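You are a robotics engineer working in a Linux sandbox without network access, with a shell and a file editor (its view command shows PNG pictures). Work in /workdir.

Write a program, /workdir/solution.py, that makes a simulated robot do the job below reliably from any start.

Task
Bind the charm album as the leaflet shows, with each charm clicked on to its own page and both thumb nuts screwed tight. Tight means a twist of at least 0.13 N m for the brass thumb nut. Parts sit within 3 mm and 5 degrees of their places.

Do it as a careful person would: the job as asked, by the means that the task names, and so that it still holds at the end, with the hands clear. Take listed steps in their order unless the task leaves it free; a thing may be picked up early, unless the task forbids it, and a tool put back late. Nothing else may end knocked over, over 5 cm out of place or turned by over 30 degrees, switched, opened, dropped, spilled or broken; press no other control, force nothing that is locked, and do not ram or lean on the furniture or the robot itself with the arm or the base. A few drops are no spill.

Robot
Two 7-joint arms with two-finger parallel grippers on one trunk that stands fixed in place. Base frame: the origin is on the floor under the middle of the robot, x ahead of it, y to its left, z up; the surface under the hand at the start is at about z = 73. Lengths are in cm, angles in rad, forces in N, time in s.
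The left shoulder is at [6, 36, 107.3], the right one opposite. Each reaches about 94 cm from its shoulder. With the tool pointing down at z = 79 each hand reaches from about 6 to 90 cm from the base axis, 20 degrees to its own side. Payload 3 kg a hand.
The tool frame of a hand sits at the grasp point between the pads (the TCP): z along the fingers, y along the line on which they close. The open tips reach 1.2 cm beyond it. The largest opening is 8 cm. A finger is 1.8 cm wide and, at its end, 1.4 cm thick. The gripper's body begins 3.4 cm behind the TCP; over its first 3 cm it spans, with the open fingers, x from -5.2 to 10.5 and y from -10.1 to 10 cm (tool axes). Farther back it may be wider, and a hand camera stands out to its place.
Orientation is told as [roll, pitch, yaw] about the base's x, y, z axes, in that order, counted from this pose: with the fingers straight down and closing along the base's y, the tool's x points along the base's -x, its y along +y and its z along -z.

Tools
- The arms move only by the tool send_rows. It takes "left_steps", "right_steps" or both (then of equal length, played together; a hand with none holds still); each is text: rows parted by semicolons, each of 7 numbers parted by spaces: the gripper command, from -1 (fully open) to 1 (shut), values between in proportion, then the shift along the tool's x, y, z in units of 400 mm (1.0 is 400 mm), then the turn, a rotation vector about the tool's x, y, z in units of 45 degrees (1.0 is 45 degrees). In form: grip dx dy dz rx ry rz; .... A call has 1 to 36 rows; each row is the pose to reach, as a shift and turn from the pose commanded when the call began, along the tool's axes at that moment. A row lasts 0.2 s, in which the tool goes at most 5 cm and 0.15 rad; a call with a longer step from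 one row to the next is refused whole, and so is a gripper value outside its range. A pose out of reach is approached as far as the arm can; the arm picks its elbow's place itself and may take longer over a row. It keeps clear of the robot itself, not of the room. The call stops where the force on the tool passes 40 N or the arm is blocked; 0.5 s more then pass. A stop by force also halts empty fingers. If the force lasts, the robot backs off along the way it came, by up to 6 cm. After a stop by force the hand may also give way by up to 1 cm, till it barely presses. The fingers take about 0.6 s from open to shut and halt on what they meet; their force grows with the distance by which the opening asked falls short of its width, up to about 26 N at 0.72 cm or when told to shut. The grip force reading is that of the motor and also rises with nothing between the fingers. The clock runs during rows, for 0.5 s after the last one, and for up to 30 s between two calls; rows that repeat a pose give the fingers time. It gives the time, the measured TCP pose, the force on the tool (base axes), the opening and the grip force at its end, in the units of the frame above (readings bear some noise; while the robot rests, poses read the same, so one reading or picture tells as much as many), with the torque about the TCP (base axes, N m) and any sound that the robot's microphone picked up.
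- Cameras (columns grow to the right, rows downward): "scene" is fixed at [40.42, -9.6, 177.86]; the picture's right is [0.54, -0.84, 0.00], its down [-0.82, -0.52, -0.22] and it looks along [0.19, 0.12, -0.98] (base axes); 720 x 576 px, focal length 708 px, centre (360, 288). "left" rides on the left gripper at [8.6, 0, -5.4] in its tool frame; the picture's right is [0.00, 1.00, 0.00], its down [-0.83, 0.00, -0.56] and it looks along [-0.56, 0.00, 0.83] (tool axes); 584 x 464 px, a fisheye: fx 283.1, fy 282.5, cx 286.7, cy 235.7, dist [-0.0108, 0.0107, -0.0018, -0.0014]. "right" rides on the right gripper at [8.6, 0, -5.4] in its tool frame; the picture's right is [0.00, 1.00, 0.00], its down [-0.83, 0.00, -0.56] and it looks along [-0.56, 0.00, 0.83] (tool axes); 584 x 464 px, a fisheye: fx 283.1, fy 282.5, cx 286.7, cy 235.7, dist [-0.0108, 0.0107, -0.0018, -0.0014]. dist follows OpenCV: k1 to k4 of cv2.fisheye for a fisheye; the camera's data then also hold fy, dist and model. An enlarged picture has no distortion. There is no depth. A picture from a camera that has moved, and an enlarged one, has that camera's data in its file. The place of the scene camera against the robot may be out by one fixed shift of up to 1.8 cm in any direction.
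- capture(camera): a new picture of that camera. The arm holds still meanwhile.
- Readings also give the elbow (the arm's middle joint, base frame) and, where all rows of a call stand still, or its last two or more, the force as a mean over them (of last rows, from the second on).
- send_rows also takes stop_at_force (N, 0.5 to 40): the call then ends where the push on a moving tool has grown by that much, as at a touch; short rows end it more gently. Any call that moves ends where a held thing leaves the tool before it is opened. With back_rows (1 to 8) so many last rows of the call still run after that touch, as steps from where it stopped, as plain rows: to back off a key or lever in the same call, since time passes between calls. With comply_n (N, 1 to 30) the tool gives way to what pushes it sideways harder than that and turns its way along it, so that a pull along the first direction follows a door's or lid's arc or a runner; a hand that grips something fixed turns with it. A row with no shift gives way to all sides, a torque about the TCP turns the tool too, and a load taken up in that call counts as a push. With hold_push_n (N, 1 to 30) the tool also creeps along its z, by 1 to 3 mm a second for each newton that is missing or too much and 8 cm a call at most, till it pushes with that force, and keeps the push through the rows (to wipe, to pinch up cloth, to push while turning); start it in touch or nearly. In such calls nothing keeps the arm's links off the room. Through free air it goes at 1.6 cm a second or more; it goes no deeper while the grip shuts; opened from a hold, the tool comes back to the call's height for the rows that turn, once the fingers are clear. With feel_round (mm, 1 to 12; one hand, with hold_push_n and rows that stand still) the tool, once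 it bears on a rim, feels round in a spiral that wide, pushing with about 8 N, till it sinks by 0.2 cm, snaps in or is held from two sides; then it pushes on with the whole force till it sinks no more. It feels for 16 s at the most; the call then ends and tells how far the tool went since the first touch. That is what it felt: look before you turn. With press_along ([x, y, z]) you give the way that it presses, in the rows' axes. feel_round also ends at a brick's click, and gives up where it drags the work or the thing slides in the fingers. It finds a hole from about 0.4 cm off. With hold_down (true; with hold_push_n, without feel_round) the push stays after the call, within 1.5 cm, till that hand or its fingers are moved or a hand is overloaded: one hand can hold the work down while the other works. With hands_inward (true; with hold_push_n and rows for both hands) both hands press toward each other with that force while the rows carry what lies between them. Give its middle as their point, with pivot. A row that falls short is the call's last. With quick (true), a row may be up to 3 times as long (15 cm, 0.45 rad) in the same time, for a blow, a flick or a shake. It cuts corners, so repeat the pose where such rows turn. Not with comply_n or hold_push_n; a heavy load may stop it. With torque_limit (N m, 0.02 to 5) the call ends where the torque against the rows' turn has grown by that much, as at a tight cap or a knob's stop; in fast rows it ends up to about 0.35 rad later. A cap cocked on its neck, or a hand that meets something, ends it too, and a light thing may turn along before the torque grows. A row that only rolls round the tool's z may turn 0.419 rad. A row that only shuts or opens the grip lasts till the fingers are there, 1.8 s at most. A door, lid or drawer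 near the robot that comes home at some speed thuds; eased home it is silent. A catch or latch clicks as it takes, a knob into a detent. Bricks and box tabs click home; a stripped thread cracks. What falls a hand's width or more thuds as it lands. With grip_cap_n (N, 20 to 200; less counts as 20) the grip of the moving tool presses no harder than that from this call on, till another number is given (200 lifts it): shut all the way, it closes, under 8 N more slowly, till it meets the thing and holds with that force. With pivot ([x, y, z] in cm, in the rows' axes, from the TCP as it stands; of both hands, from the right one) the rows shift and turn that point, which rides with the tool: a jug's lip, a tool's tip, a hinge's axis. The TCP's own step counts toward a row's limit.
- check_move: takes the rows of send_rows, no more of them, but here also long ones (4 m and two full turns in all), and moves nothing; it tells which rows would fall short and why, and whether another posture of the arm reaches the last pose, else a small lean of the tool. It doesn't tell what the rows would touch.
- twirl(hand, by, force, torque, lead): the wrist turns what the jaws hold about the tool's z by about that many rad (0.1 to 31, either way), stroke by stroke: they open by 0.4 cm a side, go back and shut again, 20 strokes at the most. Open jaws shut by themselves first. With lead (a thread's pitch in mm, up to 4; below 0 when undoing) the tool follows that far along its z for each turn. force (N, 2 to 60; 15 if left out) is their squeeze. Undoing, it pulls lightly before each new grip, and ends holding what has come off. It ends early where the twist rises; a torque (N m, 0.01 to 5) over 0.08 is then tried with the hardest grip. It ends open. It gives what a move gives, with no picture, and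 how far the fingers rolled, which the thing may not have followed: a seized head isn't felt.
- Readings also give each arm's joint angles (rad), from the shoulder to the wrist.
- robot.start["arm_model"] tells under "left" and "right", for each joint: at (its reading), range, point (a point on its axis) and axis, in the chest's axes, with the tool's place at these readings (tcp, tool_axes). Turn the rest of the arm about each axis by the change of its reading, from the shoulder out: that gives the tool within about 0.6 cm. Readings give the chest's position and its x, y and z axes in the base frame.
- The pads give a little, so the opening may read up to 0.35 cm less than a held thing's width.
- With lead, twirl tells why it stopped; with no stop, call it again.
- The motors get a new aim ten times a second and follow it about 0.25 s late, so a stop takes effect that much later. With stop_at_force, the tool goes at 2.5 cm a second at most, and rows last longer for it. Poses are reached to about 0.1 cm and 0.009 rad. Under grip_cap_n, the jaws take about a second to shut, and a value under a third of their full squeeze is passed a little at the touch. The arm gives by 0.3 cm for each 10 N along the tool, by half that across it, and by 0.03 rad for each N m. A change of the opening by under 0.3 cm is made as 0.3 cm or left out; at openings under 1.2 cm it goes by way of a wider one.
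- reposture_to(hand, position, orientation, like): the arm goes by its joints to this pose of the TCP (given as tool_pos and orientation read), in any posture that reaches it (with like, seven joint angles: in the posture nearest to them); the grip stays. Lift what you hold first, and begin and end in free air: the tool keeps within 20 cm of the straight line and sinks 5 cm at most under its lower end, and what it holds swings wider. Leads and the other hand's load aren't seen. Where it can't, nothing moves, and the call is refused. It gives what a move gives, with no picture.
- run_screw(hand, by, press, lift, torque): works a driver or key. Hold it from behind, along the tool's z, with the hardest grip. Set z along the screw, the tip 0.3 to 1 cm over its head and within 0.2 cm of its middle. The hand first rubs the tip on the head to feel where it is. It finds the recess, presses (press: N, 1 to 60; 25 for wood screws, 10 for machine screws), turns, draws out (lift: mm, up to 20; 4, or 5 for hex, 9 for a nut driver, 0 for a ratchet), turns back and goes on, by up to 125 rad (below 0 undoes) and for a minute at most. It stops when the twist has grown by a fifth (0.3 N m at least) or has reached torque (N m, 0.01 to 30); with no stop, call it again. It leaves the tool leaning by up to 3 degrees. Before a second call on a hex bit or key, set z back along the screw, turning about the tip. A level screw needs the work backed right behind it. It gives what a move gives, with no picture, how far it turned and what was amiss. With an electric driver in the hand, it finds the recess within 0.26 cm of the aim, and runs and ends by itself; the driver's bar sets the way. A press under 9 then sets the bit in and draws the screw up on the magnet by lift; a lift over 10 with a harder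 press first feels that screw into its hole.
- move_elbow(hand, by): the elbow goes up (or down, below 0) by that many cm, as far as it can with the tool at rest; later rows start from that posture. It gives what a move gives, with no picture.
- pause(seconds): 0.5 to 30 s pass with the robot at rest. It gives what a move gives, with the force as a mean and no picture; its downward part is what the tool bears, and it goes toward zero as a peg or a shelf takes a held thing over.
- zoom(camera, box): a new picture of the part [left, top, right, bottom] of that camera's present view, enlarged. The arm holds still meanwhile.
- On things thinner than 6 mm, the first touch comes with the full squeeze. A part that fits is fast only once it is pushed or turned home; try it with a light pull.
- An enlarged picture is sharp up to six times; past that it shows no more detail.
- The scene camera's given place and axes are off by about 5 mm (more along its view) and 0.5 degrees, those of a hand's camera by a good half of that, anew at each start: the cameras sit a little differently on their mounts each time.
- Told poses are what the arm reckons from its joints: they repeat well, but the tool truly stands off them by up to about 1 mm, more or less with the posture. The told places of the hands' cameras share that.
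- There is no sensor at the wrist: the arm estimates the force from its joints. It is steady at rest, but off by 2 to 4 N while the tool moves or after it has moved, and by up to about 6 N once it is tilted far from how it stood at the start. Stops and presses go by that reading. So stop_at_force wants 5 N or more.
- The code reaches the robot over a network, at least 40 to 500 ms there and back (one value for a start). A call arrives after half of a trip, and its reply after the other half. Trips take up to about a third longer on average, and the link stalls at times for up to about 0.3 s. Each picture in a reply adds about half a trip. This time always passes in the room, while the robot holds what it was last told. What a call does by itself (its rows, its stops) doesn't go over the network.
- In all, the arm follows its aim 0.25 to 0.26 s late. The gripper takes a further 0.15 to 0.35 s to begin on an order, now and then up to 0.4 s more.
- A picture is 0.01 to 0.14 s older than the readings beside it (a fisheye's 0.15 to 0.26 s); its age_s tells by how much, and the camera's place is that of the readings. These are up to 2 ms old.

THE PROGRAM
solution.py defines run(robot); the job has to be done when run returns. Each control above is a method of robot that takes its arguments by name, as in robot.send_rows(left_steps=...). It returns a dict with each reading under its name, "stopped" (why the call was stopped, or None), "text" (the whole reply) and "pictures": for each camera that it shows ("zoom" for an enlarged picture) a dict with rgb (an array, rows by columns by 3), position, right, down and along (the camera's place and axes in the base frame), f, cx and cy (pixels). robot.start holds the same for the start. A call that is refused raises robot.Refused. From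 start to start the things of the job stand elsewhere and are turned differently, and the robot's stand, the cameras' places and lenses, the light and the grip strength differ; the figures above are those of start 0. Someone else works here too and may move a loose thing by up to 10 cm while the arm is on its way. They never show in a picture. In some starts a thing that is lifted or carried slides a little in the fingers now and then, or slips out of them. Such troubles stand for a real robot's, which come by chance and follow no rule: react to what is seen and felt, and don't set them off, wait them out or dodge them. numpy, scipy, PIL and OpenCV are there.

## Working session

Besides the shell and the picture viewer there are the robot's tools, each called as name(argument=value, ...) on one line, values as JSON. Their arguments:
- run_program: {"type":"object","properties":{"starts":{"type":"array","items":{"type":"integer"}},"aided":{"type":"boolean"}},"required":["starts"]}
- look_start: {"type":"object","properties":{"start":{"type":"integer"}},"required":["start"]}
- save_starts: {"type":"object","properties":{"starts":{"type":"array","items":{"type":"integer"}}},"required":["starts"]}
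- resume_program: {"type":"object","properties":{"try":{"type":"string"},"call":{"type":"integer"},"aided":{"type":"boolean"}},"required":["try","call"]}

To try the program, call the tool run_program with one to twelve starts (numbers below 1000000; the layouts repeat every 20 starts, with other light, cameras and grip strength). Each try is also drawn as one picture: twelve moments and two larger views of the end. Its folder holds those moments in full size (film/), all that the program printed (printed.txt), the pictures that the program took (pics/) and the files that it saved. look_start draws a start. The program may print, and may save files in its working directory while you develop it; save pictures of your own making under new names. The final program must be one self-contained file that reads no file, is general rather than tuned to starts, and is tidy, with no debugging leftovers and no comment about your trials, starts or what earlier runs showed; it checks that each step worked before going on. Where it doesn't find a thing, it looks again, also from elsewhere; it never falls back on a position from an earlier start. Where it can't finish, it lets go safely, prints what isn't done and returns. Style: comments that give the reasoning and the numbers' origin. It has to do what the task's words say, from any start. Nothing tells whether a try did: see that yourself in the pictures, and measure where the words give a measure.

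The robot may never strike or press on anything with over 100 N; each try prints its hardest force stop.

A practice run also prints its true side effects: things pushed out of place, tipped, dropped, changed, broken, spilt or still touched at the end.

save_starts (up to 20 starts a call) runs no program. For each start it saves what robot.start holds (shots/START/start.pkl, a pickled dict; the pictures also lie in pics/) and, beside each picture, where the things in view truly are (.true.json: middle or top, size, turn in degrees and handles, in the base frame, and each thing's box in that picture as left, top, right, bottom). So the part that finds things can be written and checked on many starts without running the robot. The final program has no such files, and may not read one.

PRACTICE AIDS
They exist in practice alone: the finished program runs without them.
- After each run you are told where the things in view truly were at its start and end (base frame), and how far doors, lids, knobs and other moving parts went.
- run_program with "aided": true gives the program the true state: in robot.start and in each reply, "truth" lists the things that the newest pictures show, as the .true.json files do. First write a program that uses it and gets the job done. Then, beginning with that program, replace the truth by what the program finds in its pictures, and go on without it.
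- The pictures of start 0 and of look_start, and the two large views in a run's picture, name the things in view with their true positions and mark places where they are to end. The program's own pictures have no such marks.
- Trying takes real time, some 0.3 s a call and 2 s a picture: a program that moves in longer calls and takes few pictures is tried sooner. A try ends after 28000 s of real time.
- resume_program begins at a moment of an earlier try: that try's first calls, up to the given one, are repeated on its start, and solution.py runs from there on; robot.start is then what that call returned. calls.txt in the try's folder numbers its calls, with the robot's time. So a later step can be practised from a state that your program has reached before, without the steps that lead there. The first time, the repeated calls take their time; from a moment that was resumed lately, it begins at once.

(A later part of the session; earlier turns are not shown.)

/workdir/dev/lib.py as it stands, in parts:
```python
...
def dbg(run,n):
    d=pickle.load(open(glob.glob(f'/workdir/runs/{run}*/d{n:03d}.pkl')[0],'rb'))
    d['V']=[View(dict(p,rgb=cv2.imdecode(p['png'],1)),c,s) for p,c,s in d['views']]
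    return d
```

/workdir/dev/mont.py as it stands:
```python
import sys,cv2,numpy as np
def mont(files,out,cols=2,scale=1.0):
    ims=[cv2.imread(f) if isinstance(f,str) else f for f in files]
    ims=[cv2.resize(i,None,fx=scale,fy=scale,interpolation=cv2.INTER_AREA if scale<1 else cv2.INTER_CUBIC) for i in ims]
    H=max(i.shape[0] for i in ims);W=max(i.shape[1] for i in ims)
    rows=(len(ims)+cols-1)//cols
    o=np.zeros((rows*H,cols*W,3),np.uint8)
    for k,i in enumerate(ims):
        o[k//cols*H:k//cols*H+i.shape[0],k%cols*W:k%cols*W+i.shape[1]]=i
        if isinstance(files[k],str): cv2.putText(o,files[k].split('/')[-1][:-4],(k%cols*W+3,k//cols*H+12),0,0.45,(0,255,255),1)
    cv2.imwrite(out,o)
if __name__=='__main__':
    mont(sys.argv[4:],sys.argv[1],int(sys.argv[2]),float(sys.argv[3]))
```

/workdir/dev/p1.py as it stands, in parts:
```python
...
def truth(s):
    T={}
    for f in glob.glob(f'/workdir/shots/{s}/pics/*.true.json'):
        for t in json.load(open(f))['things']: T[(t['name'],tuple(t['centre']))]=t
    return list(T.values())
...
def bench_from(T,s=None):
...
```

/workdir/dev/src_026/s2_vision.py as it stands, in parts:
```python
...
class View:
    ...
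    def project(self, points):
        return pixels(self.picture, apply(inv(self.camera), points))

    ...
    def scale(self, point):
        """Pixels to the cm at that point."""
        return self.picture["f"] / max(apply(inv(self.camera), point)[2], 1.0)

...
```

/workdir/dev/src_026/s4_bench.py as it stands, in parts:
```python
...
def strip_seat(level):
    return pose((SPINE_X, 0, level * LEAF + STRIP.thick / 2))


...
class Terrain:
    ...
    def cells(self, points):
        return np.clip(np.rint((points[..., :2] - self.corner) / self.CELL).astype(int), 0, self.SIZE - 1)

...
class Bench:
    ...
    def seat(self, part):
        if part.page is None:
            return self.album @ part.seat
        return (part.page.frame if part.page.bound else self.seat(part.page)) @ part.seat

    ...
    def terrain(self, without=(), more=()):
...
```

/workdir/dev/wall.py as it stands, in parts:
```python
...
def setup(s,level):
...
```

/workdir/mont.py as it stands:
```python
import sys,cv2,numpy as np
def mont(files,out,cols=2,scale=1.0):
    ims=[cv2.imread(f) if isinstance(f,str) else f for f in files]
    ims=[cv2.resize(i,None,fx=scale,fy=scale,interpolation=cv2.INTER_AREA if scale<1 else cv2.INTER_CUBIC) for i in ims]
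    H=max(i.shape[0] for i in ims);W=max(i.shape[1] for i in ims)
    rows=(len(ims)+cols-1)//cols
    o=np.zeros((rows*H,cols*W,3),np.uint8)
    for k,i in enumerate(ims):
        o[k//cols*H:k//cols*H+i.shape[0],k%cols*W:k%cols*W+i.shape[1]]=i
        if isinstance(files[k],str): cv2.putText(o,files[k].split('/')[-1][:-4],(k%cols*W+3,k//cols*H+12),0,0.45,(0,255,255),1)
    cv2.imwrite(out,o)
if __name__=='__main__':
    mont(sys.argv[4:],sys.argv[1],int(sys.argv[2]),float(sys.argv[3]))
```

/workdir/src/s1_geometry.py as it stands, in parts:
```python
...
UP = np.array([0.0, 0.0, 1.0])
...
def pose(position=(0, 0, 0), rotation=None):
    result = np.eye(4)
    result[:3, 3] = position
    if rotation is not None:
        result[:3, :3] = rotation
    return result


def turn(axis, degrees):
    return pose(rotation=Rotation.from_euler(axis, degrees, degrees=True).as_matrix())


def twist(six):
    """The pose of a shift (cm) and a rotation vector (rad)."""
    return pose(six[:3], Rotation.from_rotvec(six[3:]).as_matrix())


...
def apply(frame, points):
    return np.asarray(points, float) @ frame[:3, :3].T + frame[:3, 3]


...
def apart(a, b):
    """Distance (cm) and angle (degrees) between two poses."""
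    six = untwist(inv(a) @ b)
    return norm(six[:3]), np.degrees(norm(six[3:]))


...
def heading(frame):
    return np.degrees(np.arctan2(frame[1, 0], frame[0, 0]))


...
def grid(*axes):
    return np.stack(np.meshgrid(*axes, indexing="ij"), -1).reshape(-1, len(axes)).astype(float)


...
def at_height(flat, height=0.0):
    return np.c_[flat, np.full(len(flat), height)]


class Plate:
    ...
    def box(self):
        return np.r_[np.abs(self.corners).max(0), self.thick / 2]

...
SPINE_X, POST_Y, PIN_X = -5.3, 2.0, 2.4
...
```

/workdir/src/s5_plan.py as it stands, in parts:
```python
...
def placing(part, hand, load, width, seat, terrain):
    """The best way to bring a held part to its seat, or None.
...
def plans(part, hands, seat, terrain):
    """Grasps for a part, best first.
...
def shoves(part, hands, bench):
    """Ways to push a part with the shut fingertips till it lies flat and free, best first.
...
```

```bash
cd /workdir && cat runs/029_start307/printed.txt | cut -c1-170 | head -70; cat dev/p1.py dev/ik.py dev/wall.py dev/lib.py; cat show.py
```

```text
  19      calibrated left 1.0 1.0 [59.48 17.   75.13] [ 0.34 -0.12  0.56 -0.   -0.01  0.  ]
  38      calibrated right 1.0 1.0 [ 50.04 -22.92  75.21] [-0.3  -0.03 -0.45  0.01  0.   -0.  ]
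  38      board [60.98 -2.93 74.72] -89.95 True
  38      found gold ring 1.28 [-12.33   3.26  -0.2 ] 0.0 1.0 True
  38      found thumb nut 1.28 [ 0.26 -7.83 -0.05] 0.0 1.0 True
  38      found thumb nut 1.23 [-10.67 -10.92  -0.05] 0.0 1.0 True
  38      found purple flower 1.25 [27.95 12.1  -0.2 ] 0.0 1.0 True
  38      found white hexagon 1.16 [-17.76 -15.29  -0.2 ] 0.0 1.0 True
  38      found teal sun 1.22 [-34.07   9.91  -0.2 ] 0.0 1.0 True
  38      found red cog 1.27 [ 31.53 -17.12  -0.2 ] 0.0 1.0 True
  38      found spine strip 1.29 [-31.88   3.8   -0.2 ] 0.0 1.0 True
  38      found spine strip 1.29 [ -2.06 -14.34  -0.2 ] 0.0 1.0 True
  38      found spine strip 1.28 [-9.05 -3.11 -0.2 ] 0.0 1.0 True
  38      found spine strip 1.22 [-9.83  9.92 -0.2 ] 0.0 1.0 True
  38      found spine strip 1.09 [-24.56 -18.52  -0.77] 38.58 0.78 False
  57 d001 inspected spine strip 0.94 0.85 38.43
  69 d002 sight thumb nut 0.88 [ 0.1  -0.01  0.  ]
  69      grasp thumb nut right 2.2 1.76 0.7 [86.87  7.11] 0.0 [0.  0.  0.9] [0. 0. 0.]
  74 d003 held thumb nut 0.91 [ 0.08 -0.01  0.89] [ 0.01 -0.08  0.01 -0.13  0.03  0.  ] 1.7 26.1
  74      lay down thumb nut [ 4.   -9.5  -0.05] 0.13
  80      leaf 0
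  84 d004 sight spine strip 0.85 [ 0.08 -0.06  0.07]
  84      grasp spine strip right 5.34 5.8 0.7 [90.2   6.19] 0.04 [0.  0.  0.9] [0.4 0.  0. ]
  89 d005 held spine strip 0.9 [-0.   -0.01  0.89] [ 0.   -0.01  0.01 -0.26 -0.11 -0.6 ] 5.75 26.5
  94 d006 seat 0.87 [ 0.02  0.06  0.06 -0.01 -0.03  0.12]
  96 d007 held spine strip 1.0 [-0.   -0.01  0.9 ] [ 0.    0.   -0.    0.11  0.06  0.14] 5.75 25.6
 102      peck [0. 0.] [-0.    0.08] 2.11 6.35 2.01 [ 0.5 -1.7  2.3]
 102 d008 held spine strip 0.87 [-0.01 -0.01  0.9 ] [ 0.01  0.   -0.    0.07 -0.03  0.1 ] 5.75 25.4
 106 d009 seated spine strip 0.82 [-0.06 -0.01  0.08 -0.02  0.18 -0.04]
 110 d010 sight blue page 0.9 [ 0.07 -0.05  0.06]
 110      grasp blue page right 3.68 5.8 0.7 [90.13 28.93] 0.0 [ 5.3  -0.    0.55] [0. 0. 0.]
 115 d011 held blue page 0.87 [5.26 0.02 0.51] [-0.04 -0.02  0.04  0.64  0.05 -0.27] 5.7 25.9
Trying again: the blue page is not in the right hand as it should be.
 128 d012 seek blue page
 128      found blue page 0.95 [15.    4.88 -0.17] 4.32 1.0 False
 135 d013 inspected blue page 0.9 0.72 13.71
Trying again: no hand can get at the blue page.
 161 d014 seek blue page
 161      found blue page 0.55 [14.9   4.73  0.14] 6.23 0.99 False
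 169 d015 inspected blue page 0.93 0.72 13.63
Trying again: no hand can get at the blue page.
 196 d016 seek blue page
 196      found blue page 0.57 [14.88  4.76  0.05] 6.02 0.99 False
 203 d017 inspected blue page 0.9 0.72 13.69
Trying again: no hand can get at the blue page.
 230 d018 seek blue page
 230      found blue page 0.56 [14.91  4.74  0.15] 6.01 0.99 False
 238 d019 inspected blue page 0.92 0.7 13.64
Trying again: no hand can get at the blue page.
 264 d020 seek blue page
 264      found blue page 0.56 [14.88  4.78  0.05] 6.34 0.99 False
 272 d021 inspected blue page 0.53 0.69 24.82
Trying again: no hand can get at the blue page.
Giving up: no hand can get at the blue page.
Not done: blue page, yellow page, green page, pink page, black page, thumb nut, thumb nut, gold ring, purple flower, white hexagon, teal sun, red cog, spine strip, spine 
from lib import *
class FakeRobot:
    def __init__(s,start): s.start=start
SH={'strip':STRIP,'tag':PAGE,'album':PAGE,'ring':RING,'flower':FLOWER,'hexagon':HEXAGON,'sun':SUN,'cog':COG,'thumb':NUT}
def truth(s):
    T={}
    for f in glob.glob(f'/workdir/shots/{s}/pics/*.true.json'):
        for t in json.load(open(f))['things']: T[(t['name'],tuple(t['centre']))]=t
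    return list(T.values())
LF=pickle.load(open('/workdir/dev/leaflets.pkl','rb'))
def bench_from(T,s=None):
    ref={'black':(0,-20),'blue':(9.5,-20),'green':(-9.5,-20),'yellow':(0,20),'pink':(9.5,20)}
    t=[t for t in T if t['name'].split()[0] in ref][0]; bx,by=np.array(t['centre'][:2])-ref[t['name'].split()[0]]
    b=Bench(); B=pose((bx+1.5,by,74.7))@turn('z',-90)
    for t in T:
        sh=SH[t['name'].split()[1]]; c=list(t['centre'])
        p=[p for p in b.parts if p.shape is sh and p.frame is None and (sh is not PAGE or p.colour==t['name'].split()[0])][0]
        if sh is PAGE: c[2]=75.15
        elif t['tilt']==0 and c[2]>74.4: c[2]=74.1+sh.thick/2
        p.frame=pose(c)@turn('z',t['yaw']+(12.75 if sh is COG else 0)); p.tilt=t['tilt']
        if 0<t['tilt']<180:
            q=apply(inv(B),c); d=[(q[0]-40,(1,0)),(-40-q[0],(-1,0)),(q[1]-13.35,(0,1)),(-17.65-q[1],(0,-1))]
            o=B[:3,:3]@[*max(d)[1],0]; p.frame=twist(np.r_[c,np.cross(UP,o)*np.radians(t['tilt'])])@turn('z',t['yaw'])
    b.board=B; b.album=B.copy(); b.leaflet=B@(pose((0,16,-1.3)) if s is None else LF[s])
    return b

if __name__=='__main__':
  for s in map(int,sys.argv[1:]):
    st=pickle.load(open(f'/workdir/shots/{s}/start.pkl','rb')); H=[Hand(FakeRobot(st),h) for h in ('left','right')]
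    b=bench_from(truth(s),s); out=[]; t0=time.time()
    full=apply(b.album,block((-6.2,-2.9,0),(6.2,2.9,STACK+.1)))
    shut=[p.name for p in b.strips+b.charms+b.nuts if p.frame is not None and apart(p.frame,b.album)[0]<16 and not grasps(p,H,b.terrain([p],[full]))]
    order=[x for lv in range(5) for x in ((b.strips,lv),([b.pages[lv]],lv),([b.charms[lv]],lv))]+[([n],0) for n in b.nuts]
    for group,lv in order:
        best=None
        group=[p for p in group if not p.bound and p.frame is not None]
        if not group: continue
        for p in group:
            if p.shape is STRIP: p.seat=strip_seat(lv)
            seat=b.seat(p); ter=b.terrain([p]); P=plans(p,H,seat,ter)
            if P:
                c=P[0].cost+min(12,apart(p.frame,b.album)[0])
                if best is None or c<best[0]: best=(c,P[0],p,seat,ter)
        name=p.name.split()[0]
        if best is None: out.append(name+':NONE'); p.bound=True; p.frame=seat; continue
        _,g,p,seat,ter=best
        w=placing(p,g.hand,g.load,g.width,seat,ter)
        lean=round(np.degrees(np.arcsin(-g.tool[2,0])))
        out.append(f"{name[:3]}:{g.hand.side[0]}{g.cost:.0f}"+(f"/l{lean}" if lean else '')+('/ROLL' if abs(g.tool[2,1])>.05 else '')+(f"/s{g.spare}" if g.spare<.7 else '')+('/SIDE' if p.shape is STRIP and g.width<5 else '')+(f"/h{w[2]:.1f}" if w and w[2]>0 else '')+('' if w else '/REST'))
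        p.bound=True; p.frame=seat
    print(s,' '.join(out),round(time.time()-t0),'SHUT',shut,flush=True)
from p1 import *
def restore(run,t,s):
    S=pickle.load(open(sorted(glob.glob(f'/workdir/runs/{run}/state_*.pkl'),key=lambda f:abs(int(f[-8:-4])-t))[0],'rb'))
    st=pickle.load(open(f'/workdir/shots/{s}/start.pkl','rb')); J=Job(FakeRobot(st)); b=J.bench
    b.board,b.album,b.leaflet=S['board'],S['album'],S['leaflet']
    for p,d in zip(b.parts,S['parts']): vars(p).update(d)
    for h,d in zip(J.hands,S['hands']): vars(h).update(d)
    return J,st
def fk(M,q):
    T=np.eye(4)
    for p,a,at,x in zip(M['point'],M['axis'],M['at'],q):
        T=T@pose(p)@twist(np.r_[0,0,0,np.array(a)*(x-at)])@pose(-np.array(p))
    return T@pose(M['tcp'],np.array(M['tool_axes']).T)
def ik(st,side,goal,n=20):
    M=st['arm_model'][side]; C=pose(st['chest position'],np.array(st['chest axes']).T); R=np.array(M['range']); rng=np.random.default_rng(0); out=[]
    for k in range(n):
        q0=np.clip(np.array(M['at'])+rng.normal(0,.5,7)*(k>0),R[:,0]+.02,R[:,1]-.02)
        f=least_squares(lambda q:np.r_[untwist(inv(goal)@C@fk(M,q))*(1,1,1,20,20,20),.01*(q-M['at'])],q0,bounds=R.T)
        out.append((round(norm(f.fun[:6]),2),f.x.round(2)))
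    return sorted(out,key=lambda o:o[0])
if __name__=='__main__':
    for t,n,name in((498,67,'strip'),(498,75,'pink'),(683,90,'strip')):
        J,st=restore('016_start102',t,2); d=dbg('016_start102',n); h=J.hands[0]; b=J.bench
        if name=='pink':
            p=b.pages[3]; [s for s in b.strips if not s.bound][0].bound=True
        else: p=[s for s in b.strips if not s.bound][0]; p.seat=strip_seat(3 if t<600 else 4)
        p.frame=None; h.part=p; h.load=d['load']; h.tool=d['tool']; h.width=h.gap=5.8 if n<90 else 1.8; h.beyond=[]
        w=placing(p,h,h.load,h.width,b.seat(p),b.terrain()); print(n,'seat tool',w[1][:3,3],w[1][:3,2],h.stretch(w[1]),h.wrist(w[1]),ik(st,'left',w[1],3)[0])
        feet=PAGE.holes[:2]; P=apply(b.album,np.vstack([at_height(feet,z) for z in np.linspace(max(b.stack(),2.5),POST_HEIGHT,5)]))
        o=sorted(J.vantages(h,P,w[1]),key=lambda o:o[0]+norm((o[1]-h.tool)[:3,3])/20); ter=b.terrain(); o=[x for x in o if J.clearance(h,x[1],ter)>1.5]
        for c,tl in o[:3]: print('   ',round(c,1),tl[:3,3],round(h.stretch(tl),1),h.wrist(tl),ik(st,'left',tl,3)[0])
    print(st['arm_model']['left'])
    S=pickle.load(open('/workdir/runs/016_start102/state_0813.pkl','rb'))
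    for g in S['hands'][0]['beyond']: print(g[:3,3],g[:3,2],round(h.stretch(g),1),h.wrist(g),ik(st,'left',g,3)[0])
from p1 import *
def setup(s,level):
    st=pickle.load(open(f'/workdir/shots/{s}/start.pkl','rb')); H=[Hand(FakeRobot(st),h) for h in ('left','right')]
    b=bench_from(truth(s),s)
    for p in b.parts: p.frame=None
    for l in range(5):
        if l<level:
            for p in (b.strips[l],b.pages[l],b.charms[l]):
                if p.shape is STRIP: p.seat=strip_seat(l)
                p.frame=b.seat(p); p.bound=True
        else: b.pages[l].frame=b.board@RAILS[b.pages[l].colour]
    return b,H
if __name__=='__main__':
  kind=sys.argv[1]
  for s in map(int,sys.argv[2:]):
    b,H=setup(s,4 if kind=='strip' else 5); t0=time.time()
    p={'nut':b.nuts[1],'cog':b.charms[4],'strip':b.strips[4]}[kind]; p.bound=False; p.frame=None
    if kind=='nut': b.nuts[0].frame=b.album@pose((*PAGE.holes[0],STACK+.55)); b.nuts[0].bound=True
    print(kind,s,b.board[:2,3],apply(inv(b.board),b.leaflet[:3,3]),heading(inv(b.board)@b.leaflet))
    for y in (13,12,11,10,9,8,7,6,5,4.2,2,-4.2,-5):
        row=''
        for x in np.arange(-9,9.1,1.5):
            p.frame=b.board@pose((x,y,BOARD_Z+p.shape.thick/2))@turn('z',37*x+11*y)
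            ter=b.terrain([p]); 
            if ter.sunk(p.solid()+UP*.1,ter.wide)>0: row+=' #'; continue
            row+=' .' if plans(p,H,b.seat(p),ter) else ' s' if shoves(p,H,b) else ' X'
        print('%5.1f'%y,row,flush=True)
    print(round(time.time()-t0))
import glob,pickle,json,time,sys
import mont
def debug(*a,**k): pass
for f in sorted(glob.glob('/workdir/src/s[0-9]_*.py')): exec(compile(open(f).read(),f,'exec'))
np.set_printoptions(precision=3,suppress=True,linewidth=170)
STARTS=(0,2,3,4,5,7,11,13,14,15)
def load(s): return pickle.load(open(f'/workdir/runs/006_start{s}/log.pkl','rb'))
def draw(view,shape,frame,im=None,col=(255,0,255)):
    im=view.rgb[...,::-1].copy() if im is None else im
    P,_=visible_edges(shape,frame,view)
    for u in view.project(apply(frame,P)): cv2.circle(im,tuple((u*16).astype(int)),24,col,-1,cv2.LINE_AA,4)
    return im
def dbg(run,n):
    d=pickle.load(open(glob.glob(f'/workdir/runs/{run}*/d{n:03d}.pkl')[0],'rb'))
    d['V']=[View(dict(p,rgb=cv2.imdecode(p['png'],1)),c,s) for p,c,s in d['views']]
    return d
import sys,glob,cv2,numpy as np
# show.py RUN n n n ... : montage of debug pictures
d=glob.glob('/workdir/runs/'+sys.argv[1]+'*')[0]; ims=[]
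for n in sys.argv[2:]:
    f=glob.glob(d+'/d%03d_*.jpg'%int(n))[0]; im=cv2.imread(f)
    for k in range(0,im.shape[1],584):
        t=im[:,k:k+584].copy(); t=cv2.copyMakeBorder(t,0,584-t.shape[0],0,584-t.shape[1],0); cv2.putText(t,f.split('/')[-1][:-4],(4,20),0,.7,(0,0,255),2); ims.append(t)
c=4 if len(ims)>6 or len(ims)==4 else min(3,len(ims)); ims+=[ims[0]*0]*(-len(ims)%c)
M=np.vstack([np.hstack(ims[i:i+c]) for i in range(0,len(ims),c)]); s=min(1,1560/M.shape[1])
cv2.imwrite('/workdir/v/a.png',cv2.resize(M,None,fx=s,fy=s,interpolation=cv2.INTER_AREA))
```

```bash
cd /workdir && python3 show.py 029_start307 12 13; ls runs/029_start307 | head -80; grep -n "" runs/029_start307/calls.txt | sed -n 55,90p | cut -c1-200
```

```text
calls.txt
d001.pkl
d001_inspected.jpg
d002.pkl
d002_sight.jpg
d003.pkl
d003_held.jpg
d004.pkl
d004_sight.jpg
d005.pkl
d005_held.jpg
d006.pkl
d006_seat.jpg
d007.pkl
d007_held.jpg
d008.pkl
d008_held.jpg
d009.pkl
d009_seated.jpg
d010.pkl
d010_sight.jpg
d011.pkl
d011_held.jpg
d012.pkl
d012_seek.jpg
d013.pkl
d013_inspected.jpg
d014.pkl
d014_seek.jpg
d015.pkl
d015_inspected.jpg
d016.pkl
d016_seek.jpg
d017.pkl
d017_inspected.jpg
d018.pkl
d018_seek.jpg
d019.pkl
d019_inspected.jpg
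d020.pkl
d020_seek.jpg
d021.pkl
d021_inspected.jpg
film
film.png
pics
printed.txt
solution.py
state_0080.pkl
55:55 94.2 s zoom
56:56 96.8 s send_rows
57:57 96.9 s zoom
58:58 102.2 s send_rows
59:59 102.3 s zoom
60:60 104.7 s send_rows
61:61 106.5 s send_rows
62:62 106.6 s zoom
63:63 110.3 s send_rows
64:64 110.4 s zoom
65:65 111.8 s send_rows
66:66 113.2 s send_rows
67:67 115.8 s send_rows
68:68 116.0 s zoom
69:69 118.1 s send_rows
70:70 119.5 s send_rows
71:71 121.2 s send_rows
72:72 122.2 s send_rows
73:73 125.8 s send_rows
74:74 125.9 s zoom
75:75 128.0 s send_rows
76:76 128.1 s zoom
77:77 133.4 s send_rows
78:78 133.5 s zoom
79:79 135.2 s send_rows
80:80 135.3 s zoom
81:81 139.1 s send_rows
82:82 140.5 s send_rows
83:83 144.1 s send_rows
84:84 147.4 s send_rows
85:85 147.5 s zoom
86:86 150.2 s send_rows
87:87 150.3 s zoom
88:88 154.8 s send_rows
89:89 158.8 s send_rows
90:90 158.9 s zoom
```

View /workdir/v/a.png

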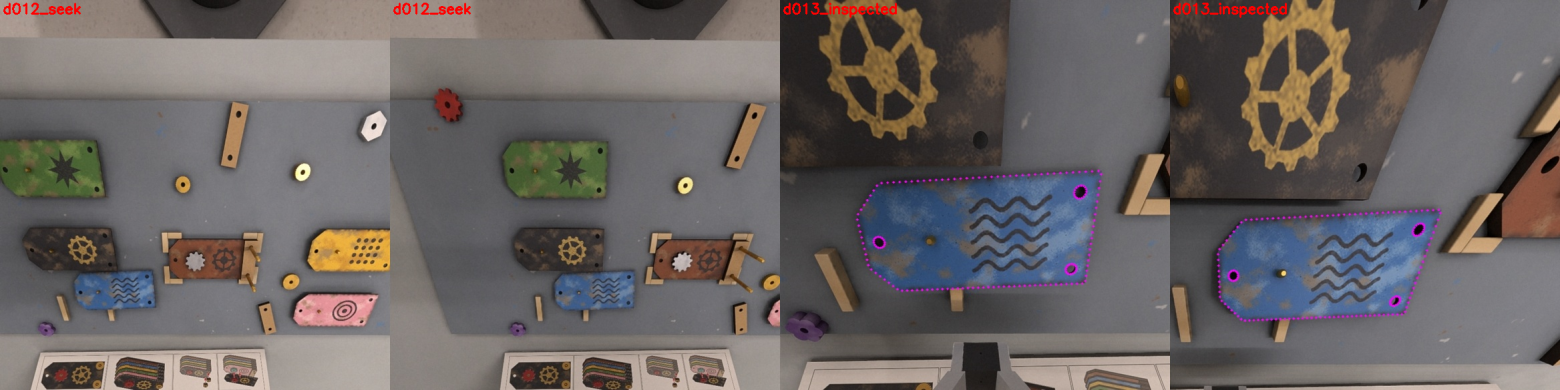

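```bash
cd /workdir && grep -h -E "grasp .* page" runs/*/printed.txt | awk '{print $4,$7,$8,$9,$12,$13,$14,$15,$16}' | sort | uniq -c | sort -k1 -n -r | awk '$9!="0.55]" && $10!="0.55]"' | head -30; grep -l -E "(found|inspected|lay down) [a-z]+ page" runs/*/printed.txt; grep -h -E "(found|inspected|lay down) [a-z]+ page" runs/*/printed.txt | head -40
```

```text
      3 page 5.8 0.7 [90.15 [5.3 0. 0.55] [0. 0.
      2 page 5.8 0.7 [90.12 [5.3 0. 0.55] [0. 0.
      2 page 5.8 0.7 [90.1 [5.3 0. 0.55] [0. 0.
      2 page 5.8 0.7 [90.06 [5.3 0. 0.55] [0. 0.
      2 page 5.8 0.7 [90.03 [5.3 0. 0.55] [0. 0.
      2 page 5.8 0.7 [89.99 [5.3 0. 0.55] [0. 0.
      2 page 5.8 0.7 [89.94 [5.3 0. 0.55] [0. 0.
      2 page 5.8 0.7 [89.93 [5.3 0. 0.55] [0. 0.
      2 page 5.8 0.7 [89.89 [5.3 0. 0.55] [0. 0.
      2 page 5.8 0.7 [89.81 [5.3 0. 0.55] [0. 0.
      2 page 5.8 0.7 [-90.09 [-5.3 0. 0.55] [0. 0.
      2 page 5.8 0.7 [-90. [-5.3 0. 0.55] [0. 0.
      2 page 5.8 0.7 [-89.96 [-5.3 0. 0.55] [0. 0.
      2 page 5.8 0.7 [-89.94 [-5.3 0. 0.55] [0. 0.
      2 page 5.8 0.7 [-89.92 [-5.3 0. 0.55] [0. 0.
      2 page 5.8 0.7 [-89.75 [-5.3 0. 0.55] [0. 0.
      1 page 5.8 0.7 [90.5 [5.3 0. 1.1] [0. 0.
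      1 page 5.8 0.7 [90.33 [5.3 0. 0.55] [0. 0.
      1 page 5.8 0.7 [90.32 [5.3 0. 0.55] [0. 0.
      1 page 5.8 0.7 [90.2 [5.3 0. 0.55] [0. 0.
      1 page 5.8 0.7 [90.18 [ 5.22 0. -0.27] [0.
      1 page 5.8 0.7 [90.17 [5.3 0. 0.55] [0. 0.
      1 page 5.8 0.7 [90.16 [ 5.3 -0. 0.59] [0.
      1 page 5.8 0.7 [90.16 [ 5.22 0. -0.27] [0.
      1 page 5.8 0.7 [90.15 [ 5.22 0. -0.02] [0.
      1 page 5.8 0.7 [90.14 [5.3 0. 0.55] [0. 0.
      1 page 5.8 0.7 [90.14 [ 5.22 0. -0.27] [0.
      1 page 5.8 0.7 [90.13 [5.3 0. 0.55] [0. 0.
      1 page 5.8 0.7 [90.11 [5.3 0. 0.55] [0. 0.
      1 page 5.8 0.7 [90.11 [ 5.22 0. -0.27] [0.
runs/016_start102/printed.txt
runs/024_start302/printed.txt
runs/025_start513/printed.txt
runs/027_start106/printed.txt
runs/028_start116/printed.txt
runs/029_start112/printed.txt
runs/029_start307/printed.txt
 590      lay down pink page [-10.    -9.5   -0.45] 5.57
 614 d076 inspected pink page 0.9 0.92 0.0
 466 d057 inspected green page 0.97 0.79 0.38
 127      found blue page 1.01 [12.83  8.9  -0.45] 0.0 1.0 True
 133 d013 inspected blue page 0.61 0.75 0.0
 144 d015 inspected blue page 0.66 0.77 1.59
 482 d082 inspected black page 0.92 0.7 0.42
 202      found yellow page 1.07 [-19.93  -1.18  -0.45] 0.0 1.0 True
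 208 d028 inspected yellow page 0.5 0.93 7.4
 232 d030 inspected yellow page 1.0 0.93 0.25
 457 d080 inspected black page 0.97 0.63 0.29
 128      found blue page 0.95 [15.    4.88 -0.17] 4.32 1.0 False
 135 d013 inspected blue page 0.9 0.72 13.71
 161      found blue page 0.55 [14.9   4.73  0.14] 6.23 0.99 False
 169 d015 inspected blue page 0.93 0.72 13.63
 196      found blue page 0.57 [14.88  4.76  0.05] 6.02 0.99 False
 203 d017 inspected blue page 0.9 0.72 13.69
 230      found blue page 0.56 [14.91  4.74  0.15] 6.01 0.99 False
 238 d019 inspected blue page 0.92 0.7 13.64
 264      found blue page 0.56 [14.88  4.78  0.05] 6.34 0.99 False
 272 d021 inspected blue page 0.53 0.69 24.82
```

```bash
cd /workdir && grep -A14 "found blue page" runs/025_start513/printed.txt | cut -c1-170; echo; grep -B6 -A18 "found yellow page" runs/028_start116/printed.txt | cut -c1-170; echo; grep -A8 "inspected pink page" runs/016_start102/printed.txt | cut -c1-170; grep -h -c "Trying again.*not in the" runs/02[4-9]*/printed.txt | tr '\n' ' '; grep -h "Trying again.*not in the" runs/0[12]*/printed.txt | sort | uniq -c
```

```text
 127      found blue page 1.01 [12.83  8.9  -0.45] 0.0 1.0 True
 133 d013 inspected blue page 0.61 0.75 0.0
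 138 d014 sight blue page 0.43 [ 0.13 -0.01  0.01]
 144 d015 inspected blue page 0.66 0.77 1.59
 150      grasp blue page right 8.21 5.8 0.4 [90.92 36.96] 1.59 [ 4.7 -0.   1.1] [0. 0. 0.]
 155 d016 held blue page 0.95 [4.74 0.04 0.58] [ 0.04 -0.04  0.52  0.15 -3.92 -0.44] 5.67
 160 d017 seat 0.98 [-0.02  0.    0.02  0.02 -0.09  0.02]
 163 d018 held blue page 0.95 [4.74 0.04 0.58] [-0.   -0.   -0.    0.04  0.    0.03] 5.67
 168      peck [0. 0.] [-0.05  0.  ] 1.48 5.55 1.44 [ 0.3 -0.5  0.3]
 168 d019 held blue page 0.9 [4.74 0.04 0.58] [-0.    0.    0.    0.01 -0.   -0.01] 5.67
 172 d020 seated blue page 0.88 [-0.03 -0.02  0.02  0.1   0.1  -0.07]
 175 d021 sight gold ring 1.0 [ 0.1  -0.05 -0.  ]
 175      grasp gold ring right 2.4 2.4 0.7 [76.79  3.8 ] 0.01 [0.   0.   0.95] [0. 0. 0.]
 180 d022 held gold ring 0.98 [-0.07 -0.    1.02] [ 0.02  0.07 -0.07  0.09 -0.08  0.04] 2.06
 186 d023 seat 0.87 [ 0.04 -0.01  0.01  0.35 -0.06  0.04]

 180 d024 held spine strip 0.87 [0.06 0.   0.93] [ 0.   -0.   -0.   -0.31  0.04  0.38] 5.75 26.5
 184 d025 seated spine strip 0.72 [-0.05  0.04 -0.    0.06 -0.21 -0.2 ]
 187 d026 sight yellow page 0.96 [-0.02 -0.07  0.01]
 187      grasp yellow page left 3.46 5.8 0.7 [-90.   -27.28] 0.09 [-5.3 -0.   1. ] [0. 0. 0.]
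Trying again: the yellow page is not in the left hand as it should be.
 202 d027 seek yellow page
 202      found yellow page 1.07 [-19.93  -1.18  -0.45] 0.0 1.0 True
 208 d028 inspected yellow page 0.5 0.93 7.4
 220 d029 sight yellow page 0.41 [-0.18 -0.02 -0.04]
 232 d030 inspected yellow page 1.0 0.93 0.25
 245 d031 sight yellow page 1.0 [-0.06  0.02 -0.01]
 245      grasp yellow page right 5.91 5.8 0.7 [89.89  2.53] 9.91 [5.42 0.   0.2 ] [0. 0. 0.]
 250 d032 held yellow page 0.88 [ 5.45 -0.04  0.19] [ 0.03  0.04  0.01 -0.28  0.06  0.49] 5.73 26.4
 254 d033 seat 0.84 [-0.1  -0.09 -0.06  0.01  0.05 -0.23]
 257 d034 held yellow page 0.84 [ 5.45 -0.04  0.2 ] [ 0.   -0.   -0.01  0.01  0.   -0.01] 5.73 26.1
 262      peck [0. 0.] [0.02 0.04] 0.24 4.45 0.24 [2.3 0.5 1.1]
 262 d035 held yellow page 0.94 [ 5.45 -0.04  0.19] [-0.   -0.01  0.01  0.13  0.08  0.02] 5.73 25.8
 266 d036 seated yellow page 0.89 [ 0.01  0.01  0.   -0.02  0.2  -0.19]
 271 d037 sight purple flower 0.7 [ 0.   -0.04  0.03]
 271      grasp purple flower right 2.95 2.54 0.7 [  5.52 -47.5 ] 0.03 [-0.2   0.    0.95] [-0.2   0.35  0.  ]
 276 d038 held purple flower 0.9 [-0.17  0.    0.95] [-0.03  0.01  0.   -0.16 -0.51 -1.05] 2.3 25.7
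 281 d039 seat 0.73 [-0.05  0.02 -0.07  0.03  0.01 -0.08]
 284 d040 held purple flower 0.91 [-0.17  0.    0.95] [ 0.    0.   -0.   -0.11 -0.03 -0.09] 2.3 26.7
 288      peck [0. 0.] [ 0.01 -0.03] 0.13 0.65 -0.4 [0.3 0.6 2.1]
 288 d041 held purple flower 0.88 [-0.15  0.    0.94] [-0.02  0.    0.01  0.12  0.17  0.01] 2.3 25.8

 614 d076 inspected pink page 0.9 0.92 0.0
 619 d077 sight pink page 0.99 [0.02 0.01 0.03]
 619      grasp pink page right 3.0 5.8 0.7 [90.5  14.51] 0.02 [5.3 0.  1.1] [0. 0. 0.]
 625 d078 held pink page 0.96 [5.35 0.03 1.11] [ 0.05 -0.03 -0.01 -0.05  0.32 -0.3 ] 5.71
 631 d079 seat 0.94 [-0.    0.07 -0.04  0.06  0.   -0.13]
 634 d080 held pink page 0.97 [5.36 0.03 1.11] [ 0.01  0.   -0.    0.02  0.03 -0.  ] 5.71
 638      peck [0. 0.] [ 0.01 -0.07] 1.37 2.25 0.1 [-0.5  0.2 -0.1]
 642      rock 0.2 [ 0.01 -0.02 -0.03] 1.14 None [-0.9  0.7 -0.9]
 644      rocked 0.15
0 0 0 1 0 0 0 0 0 3 0 0 0 0 0 1 0 1       2 Trying again: the blue page is not in the right hand as it should be.
      2 Trying again: the spine strip is not in the left hand as it should be.
      1 Trying again: the teal sun is not in the right hand as it should be.
      1 Trying again: the thumb nut is not in the left hand as it should be.
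      1 Trying again: the white hexagon is not in the left hand as it should be.
      1 Trying again: the yellow page is not in the left hand as it should be.
```

```bash
cd /workdir/dev && cat > drop.py <<'EOF'
from wall import *
from scipy.optimize import linprog
def settle(b,p,xy,yaw,rng):
    t=b.terrain([p]); sh=p.shape
    P=np.vstack([sh.points[sh.on_rim],grid(*[np.linspace(-.85*h,.85*h,int(6*h)) for h in sh.box()[:2]])*(1 if len(sh.holes)>1 else .75)])
    Q=apply(turn('z',yaw),at_height(P))[:,:2]; s=np.zeros(2)
    for k in range(40):
        c=t.cells(Q+xy); h=t.heights[c[:,0],c[:,1]]
        r=linprog([1,1e-5,1e-5],A_ub=-np.c_[np.ones(len(Q)),Q],b_ub=-h,bounds=[(None,None)]*3); z,s=r.x[0],r.x[1:]
        if norm(s)<.62: break
        xy=xy-.5*s/norm(s)
    else: return None
    n=np.r_[-s,1]; n/=norm(n); ax=np.cross(UP,n); R=twist(np.r_[0,0,0,ax/max(norm(ax),1e-9)*np.arccos(n[2])])
    return pose(np.r_[xy,z]+n*sh.thick/2)@R@turn('z',yaw)
def cases(kind,count,seed=0):
    rng=np.random.default_rng(seed)
    while count:
        s=int(rng.integers(20)); level=int(rng.integers(5)); b,H=setup(s,5 if kind=='nut' else level); full=bench_from(truth(s),s)
        for q,o in zip(b.parts,full.parts):
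            if q.frame is None and o.frame is not None and apart(o.frame,b.album)[0]>9: q.frame=o.frame
        if kind!='nut':
            b.strips[level].seat=strip_seat(level)
            for q in {'page':[b.strips[level]],'strip':[],'charm':[b.strips[level],b.pages[level]]}[kind]: q.frame=b.seat(q); q.bound=True
        p={'page':b.pages[level],'strip':b.strips[level],'charm':b.charms[level],'nut':b.nuts[0]}[kind]
        if p.frame is None: continue
        u=np.clip(rng.uniform(-.15,1.15),0,1); xy=(p.frame[:2,3]*(1-u)+b.seat(p)[:2,3]*u)+rng.normal(0,1.5,2)
        f=settle(b,p,xy,heading(p.frame)+rng.normal(0,12 if kind=='page' else 50),rng)
        if f is None: continue
        p.frame=f; count-=1
        yield s,level,b,H,p
if __name__=='__main__':
    kind=sys.argv[1]; R=[]
    for i,(s,level,b,H,p) in enumerate(cases(kind,int(sys.argv[2]),int(sys.argv[3]) if len(sys.argv)>3 else 0)):
        ter=b.terrain([p]); P=plans(p,H,b.seat(p),ter)
        r=('direct' if placing(p,P[0].hand,P[0].load,P[0].width,b.seat(p),ter) else 'pin' if P[0].width<1 else 'rest') if P else 'shove' if shoves(p,H,b) else 'X'
        R.append(r); f=inv(b.board)@p.frame
        if r in('X','shove') or len(sys.argv)>4: print(i,r,'s',s,'lv',level,f[:3,3].round(1),'yaw',round(heading(f)),'pitch',round(np.degrees(np.arcsin(f[2,0]))),'roll',round(np.degrees(np.arcsin(f[2,1]))),flush=True)
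    print(kind,{r:R.count(r) for r in set(R)})
EOF
(time python3 drop.py page 80) > /tmp/a.txt 2>&1 & (python3 drop.py strip 60; python3 drop.py charm 60; python3 drop.py nut 40) > /tmp/b.txt 2>&1; wait; cat /tmp/a.txt /tmp/b.txt
```

```text
9 X s 6 lv 4 [14.4  1.7  0.2] yaw 16 pitch 0 roll -12
23 X s 5 lv 0 [-0.1  1.5  3.8] yaw 18 pitch -22 roll 22
27 shove s 16 lv 3 [-1.7  2.2  5.4] yaw -29 pitch -3 roll -31
37 X s 17 lv 4 [ 8.5 -2.7  2.9] yaw 9 pitch -22 roll 21
46 shove s 14 lv 2 [ 3.5 -2.9  2.4] yaw -16 pitch -8 roll 24
49 X s 9 lv 4 [19.7  1.2  0.4] yaw -4 pitch 1 roll -14
50 shove s 13 lv 4 [ 2.4 -2.1  5. ] yaw 0 pitch -2 roll 29
52 X s 12 lv 3 [-16.1  10.4   0.4] yaw -5 pitch 4 roll -11
56 X s 10 lv 4 [10.   1.4  2.9] yaw -8 pitch -21 roll -20
60 shove s 9 lv 0 [2.7 3.1 0.6] yaw 8 pitch 2 roll -15
61 shove s 5 lv 4 [-0.4 -6.5  0.1] yaw 3 pitch 0 roll 11
67 X s 0 lv 2 [17.6 -8.5  0.4] yaw 4 pitch -1 roll -15
69 shove s 2 lv 2 [12.3 -4.9  0.5] yaw -3 pitch 2 roll 15
70 shove s 7 lv 2 [ 2.4 -2.8  2.4] yaw 7 pitch 3 roll 25
page {'direct': 59, 'rest': 7, 'shove': 7, 'X': 7}

real	0m19.034s
user	0m18.476s
sys	0m0.115s
5 shove s 15 lv 1 [-3.6 -1.3  1.5] yaw -177 pitch 0 roll 0
27 shove s 16 lv 3 [-9.1  1.8  0.2] yaw -136 pitch -29 roll 0
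31 X s 15 lv 0 [-5.2  0.2  0.8] yaw 102 pitch 8 roll 5
46 X s 14 lv 2 [-4.2 -5.  -0.2] yaw 113 pitch 0 roll 0
55 shove s 13 lv 4 [-1.3 -8.8 -0.2] yaw 82 pitch 0 roll 0
strip {'direct': 55, 'X': 2, 'shove': 3}
4 X s 0 lv 0 [-4.3 -0.7  1.5] yaw -162 pitch 0 roll 0
9 shove s 5 lv 1 [4.  4.5 0.4] yaw -61 pitch 25 roll 0
27 X s 1 lv 2 [-2.9  4.5 -0.2] yaw 38 pitch 0 roll 0
47 shove s 12 lv 2 [ 1.8  4.5 -0.2] yaw -16 pitch 0 roll 0
53 shove s 7 lv 3 [-2.2  5.  -0.2] yaw -72 pitch 0 roll 0
charm {'direct': 54, 'X': 2, 'rest': 1, 'shove': 3}
2 X s 13 lv 0 [-3.2 -4.  -0.1] yaw -37 pitch 0 roll 0
4 X s 0 lv 0 [ 3.  -3.9 -0.1] yaw -145 pitch 0 roll 0
7 X s 8 lv 2 [-8.  -0.7 -0.1] yaw 160 pitch 0 roll 0
24 X s 5 lv 1 [-3.2 -4.2 -0.1] yaw 25 pitch 0 roll 0
26 X s 16 lv 3 [-7.5  0.2 -0.1] yaw -56 pitch 0 roll 0
31 X s 9 lv 4 [-2.8 -4.2 -0.1] yaw 13 pitch 0 roll 0
34 X s 11 lv 4 [ 2.4 -4.1 -0.1] yaw -46 pitch 0 roll 0
35 X s 2 lv 3 [-2.2 -4.3 -0.1] yaw 82 pitch 0 roll 0
nut {'direct': 25, 'rest': 7, 'X': 8}
```

```bash
cd /workdir && cat exp/recheck.py exp/notwirl.py; ls exp; cat dev/sub.py; python3 - <<'EOF'
import sys; sys.path.insert(0,'/workdir/dev')
import os; os.chdir('/workdir/dev')
from lib import *
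d=dbg('029_start307',13); print(d['frame']); 
v=d['V'][0]; f=d['frame']
ims=[]
for v in d['V']:
    u=v.project(apply(f,(PIN_X,0,.5))).astype(int); ims.append(cv2.resize(v.rgb[u[1]-30:u[1]+30,u[0]-30:u[0]+30,::-1],None,fx=8,fy=8,interpolation=cv2.INTER_CUBIC)); print(v.scale(f[:3,3]))
d=dbg('029_start307',11); v=d['V'][0]; f=d['frame']; u=v.project(apply(f,(PIN_X,0,.5))).astype(int); print(u,v.rgb.shape,v.scale(apply(f,(PIN_X,0,.5))))
ims.append(cv2.resize(v.rgb[max(0,u[1]-30):max(0,u[1]-30)+60,u[0]-30:u[0]+30,::-1],None,fx=8,fy=8,interpolation=cv2.INTER_CUBIC))
cv2.imwrite('/workdir/v/a.png',np.hstack(ims))
EOF
```

```text
_bind=Job.bind_album
def _bind2(self):
    _bind(self)
    for nut in self.bench.nuts:
        tool = tool_pose(nut.frame[:3, 3] + UP * NUT_BITE, heading(self.bench.album) + 90)
        hand = self.nearest(tool)
        hand.opening = NUT_OPENING
        self.travel(hand, raised(tool, 2.0))
        debug("recheck", nut.seat[:2,3])
        self.twirl(hand, nut, nut.frame, 1.0, PROOF)
        self.rise(hand, grip=NUT_OPENING)
Job.bind_album=_bind2

def _rd(self, hand, nut, tight):
    self.twirl(hand, nut, tight, 1.0, RUN_DOWN)
    return True
Job.run_down=_rd
_screw=Job.screw
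def _screw2(self,nuts,foot):
    try: _screw(self,nuts,foot)
    except Trouble as t:
        if "isn't tight" not in str(t): raise
        top=self.bench.album@nut_seat(foot)
        nut=next((nut for nut in nuts if nut.frame is not None and apart(nut.frame, top)[0] < 0.9), None)
        if nut is None: raise
        nut.bound=True
Job.screw=_screw2
dbg.py
e1.py
e18.py
e19.py
e2.py
e20.py
e3.py
e4.py
e5.py
notwirl.py
reach.py
recheck.py
tq.py
tq2.py
def sub(path,a,b):
    import glob
    path=glob.glob('/workdir/src/%s*.py'%path)[0] if not path.startswith('/') else path
    s=open(path).read(); assert s.count(a)==1,(path,a,s.count(a)); open(path,'w').write(s.replace(a,b))
[[  0.048   0.97   -0.237  65.886]
 [ -0.999   0.047  -0.012 -17.837]
 [ -0.001   0.237   0.972  75.044]
 [  0.      0.      0.      1.   ]]
27.380795691061365
23.80415820649199
[287 287] (584, 584, 3) 52.350332764379125
```

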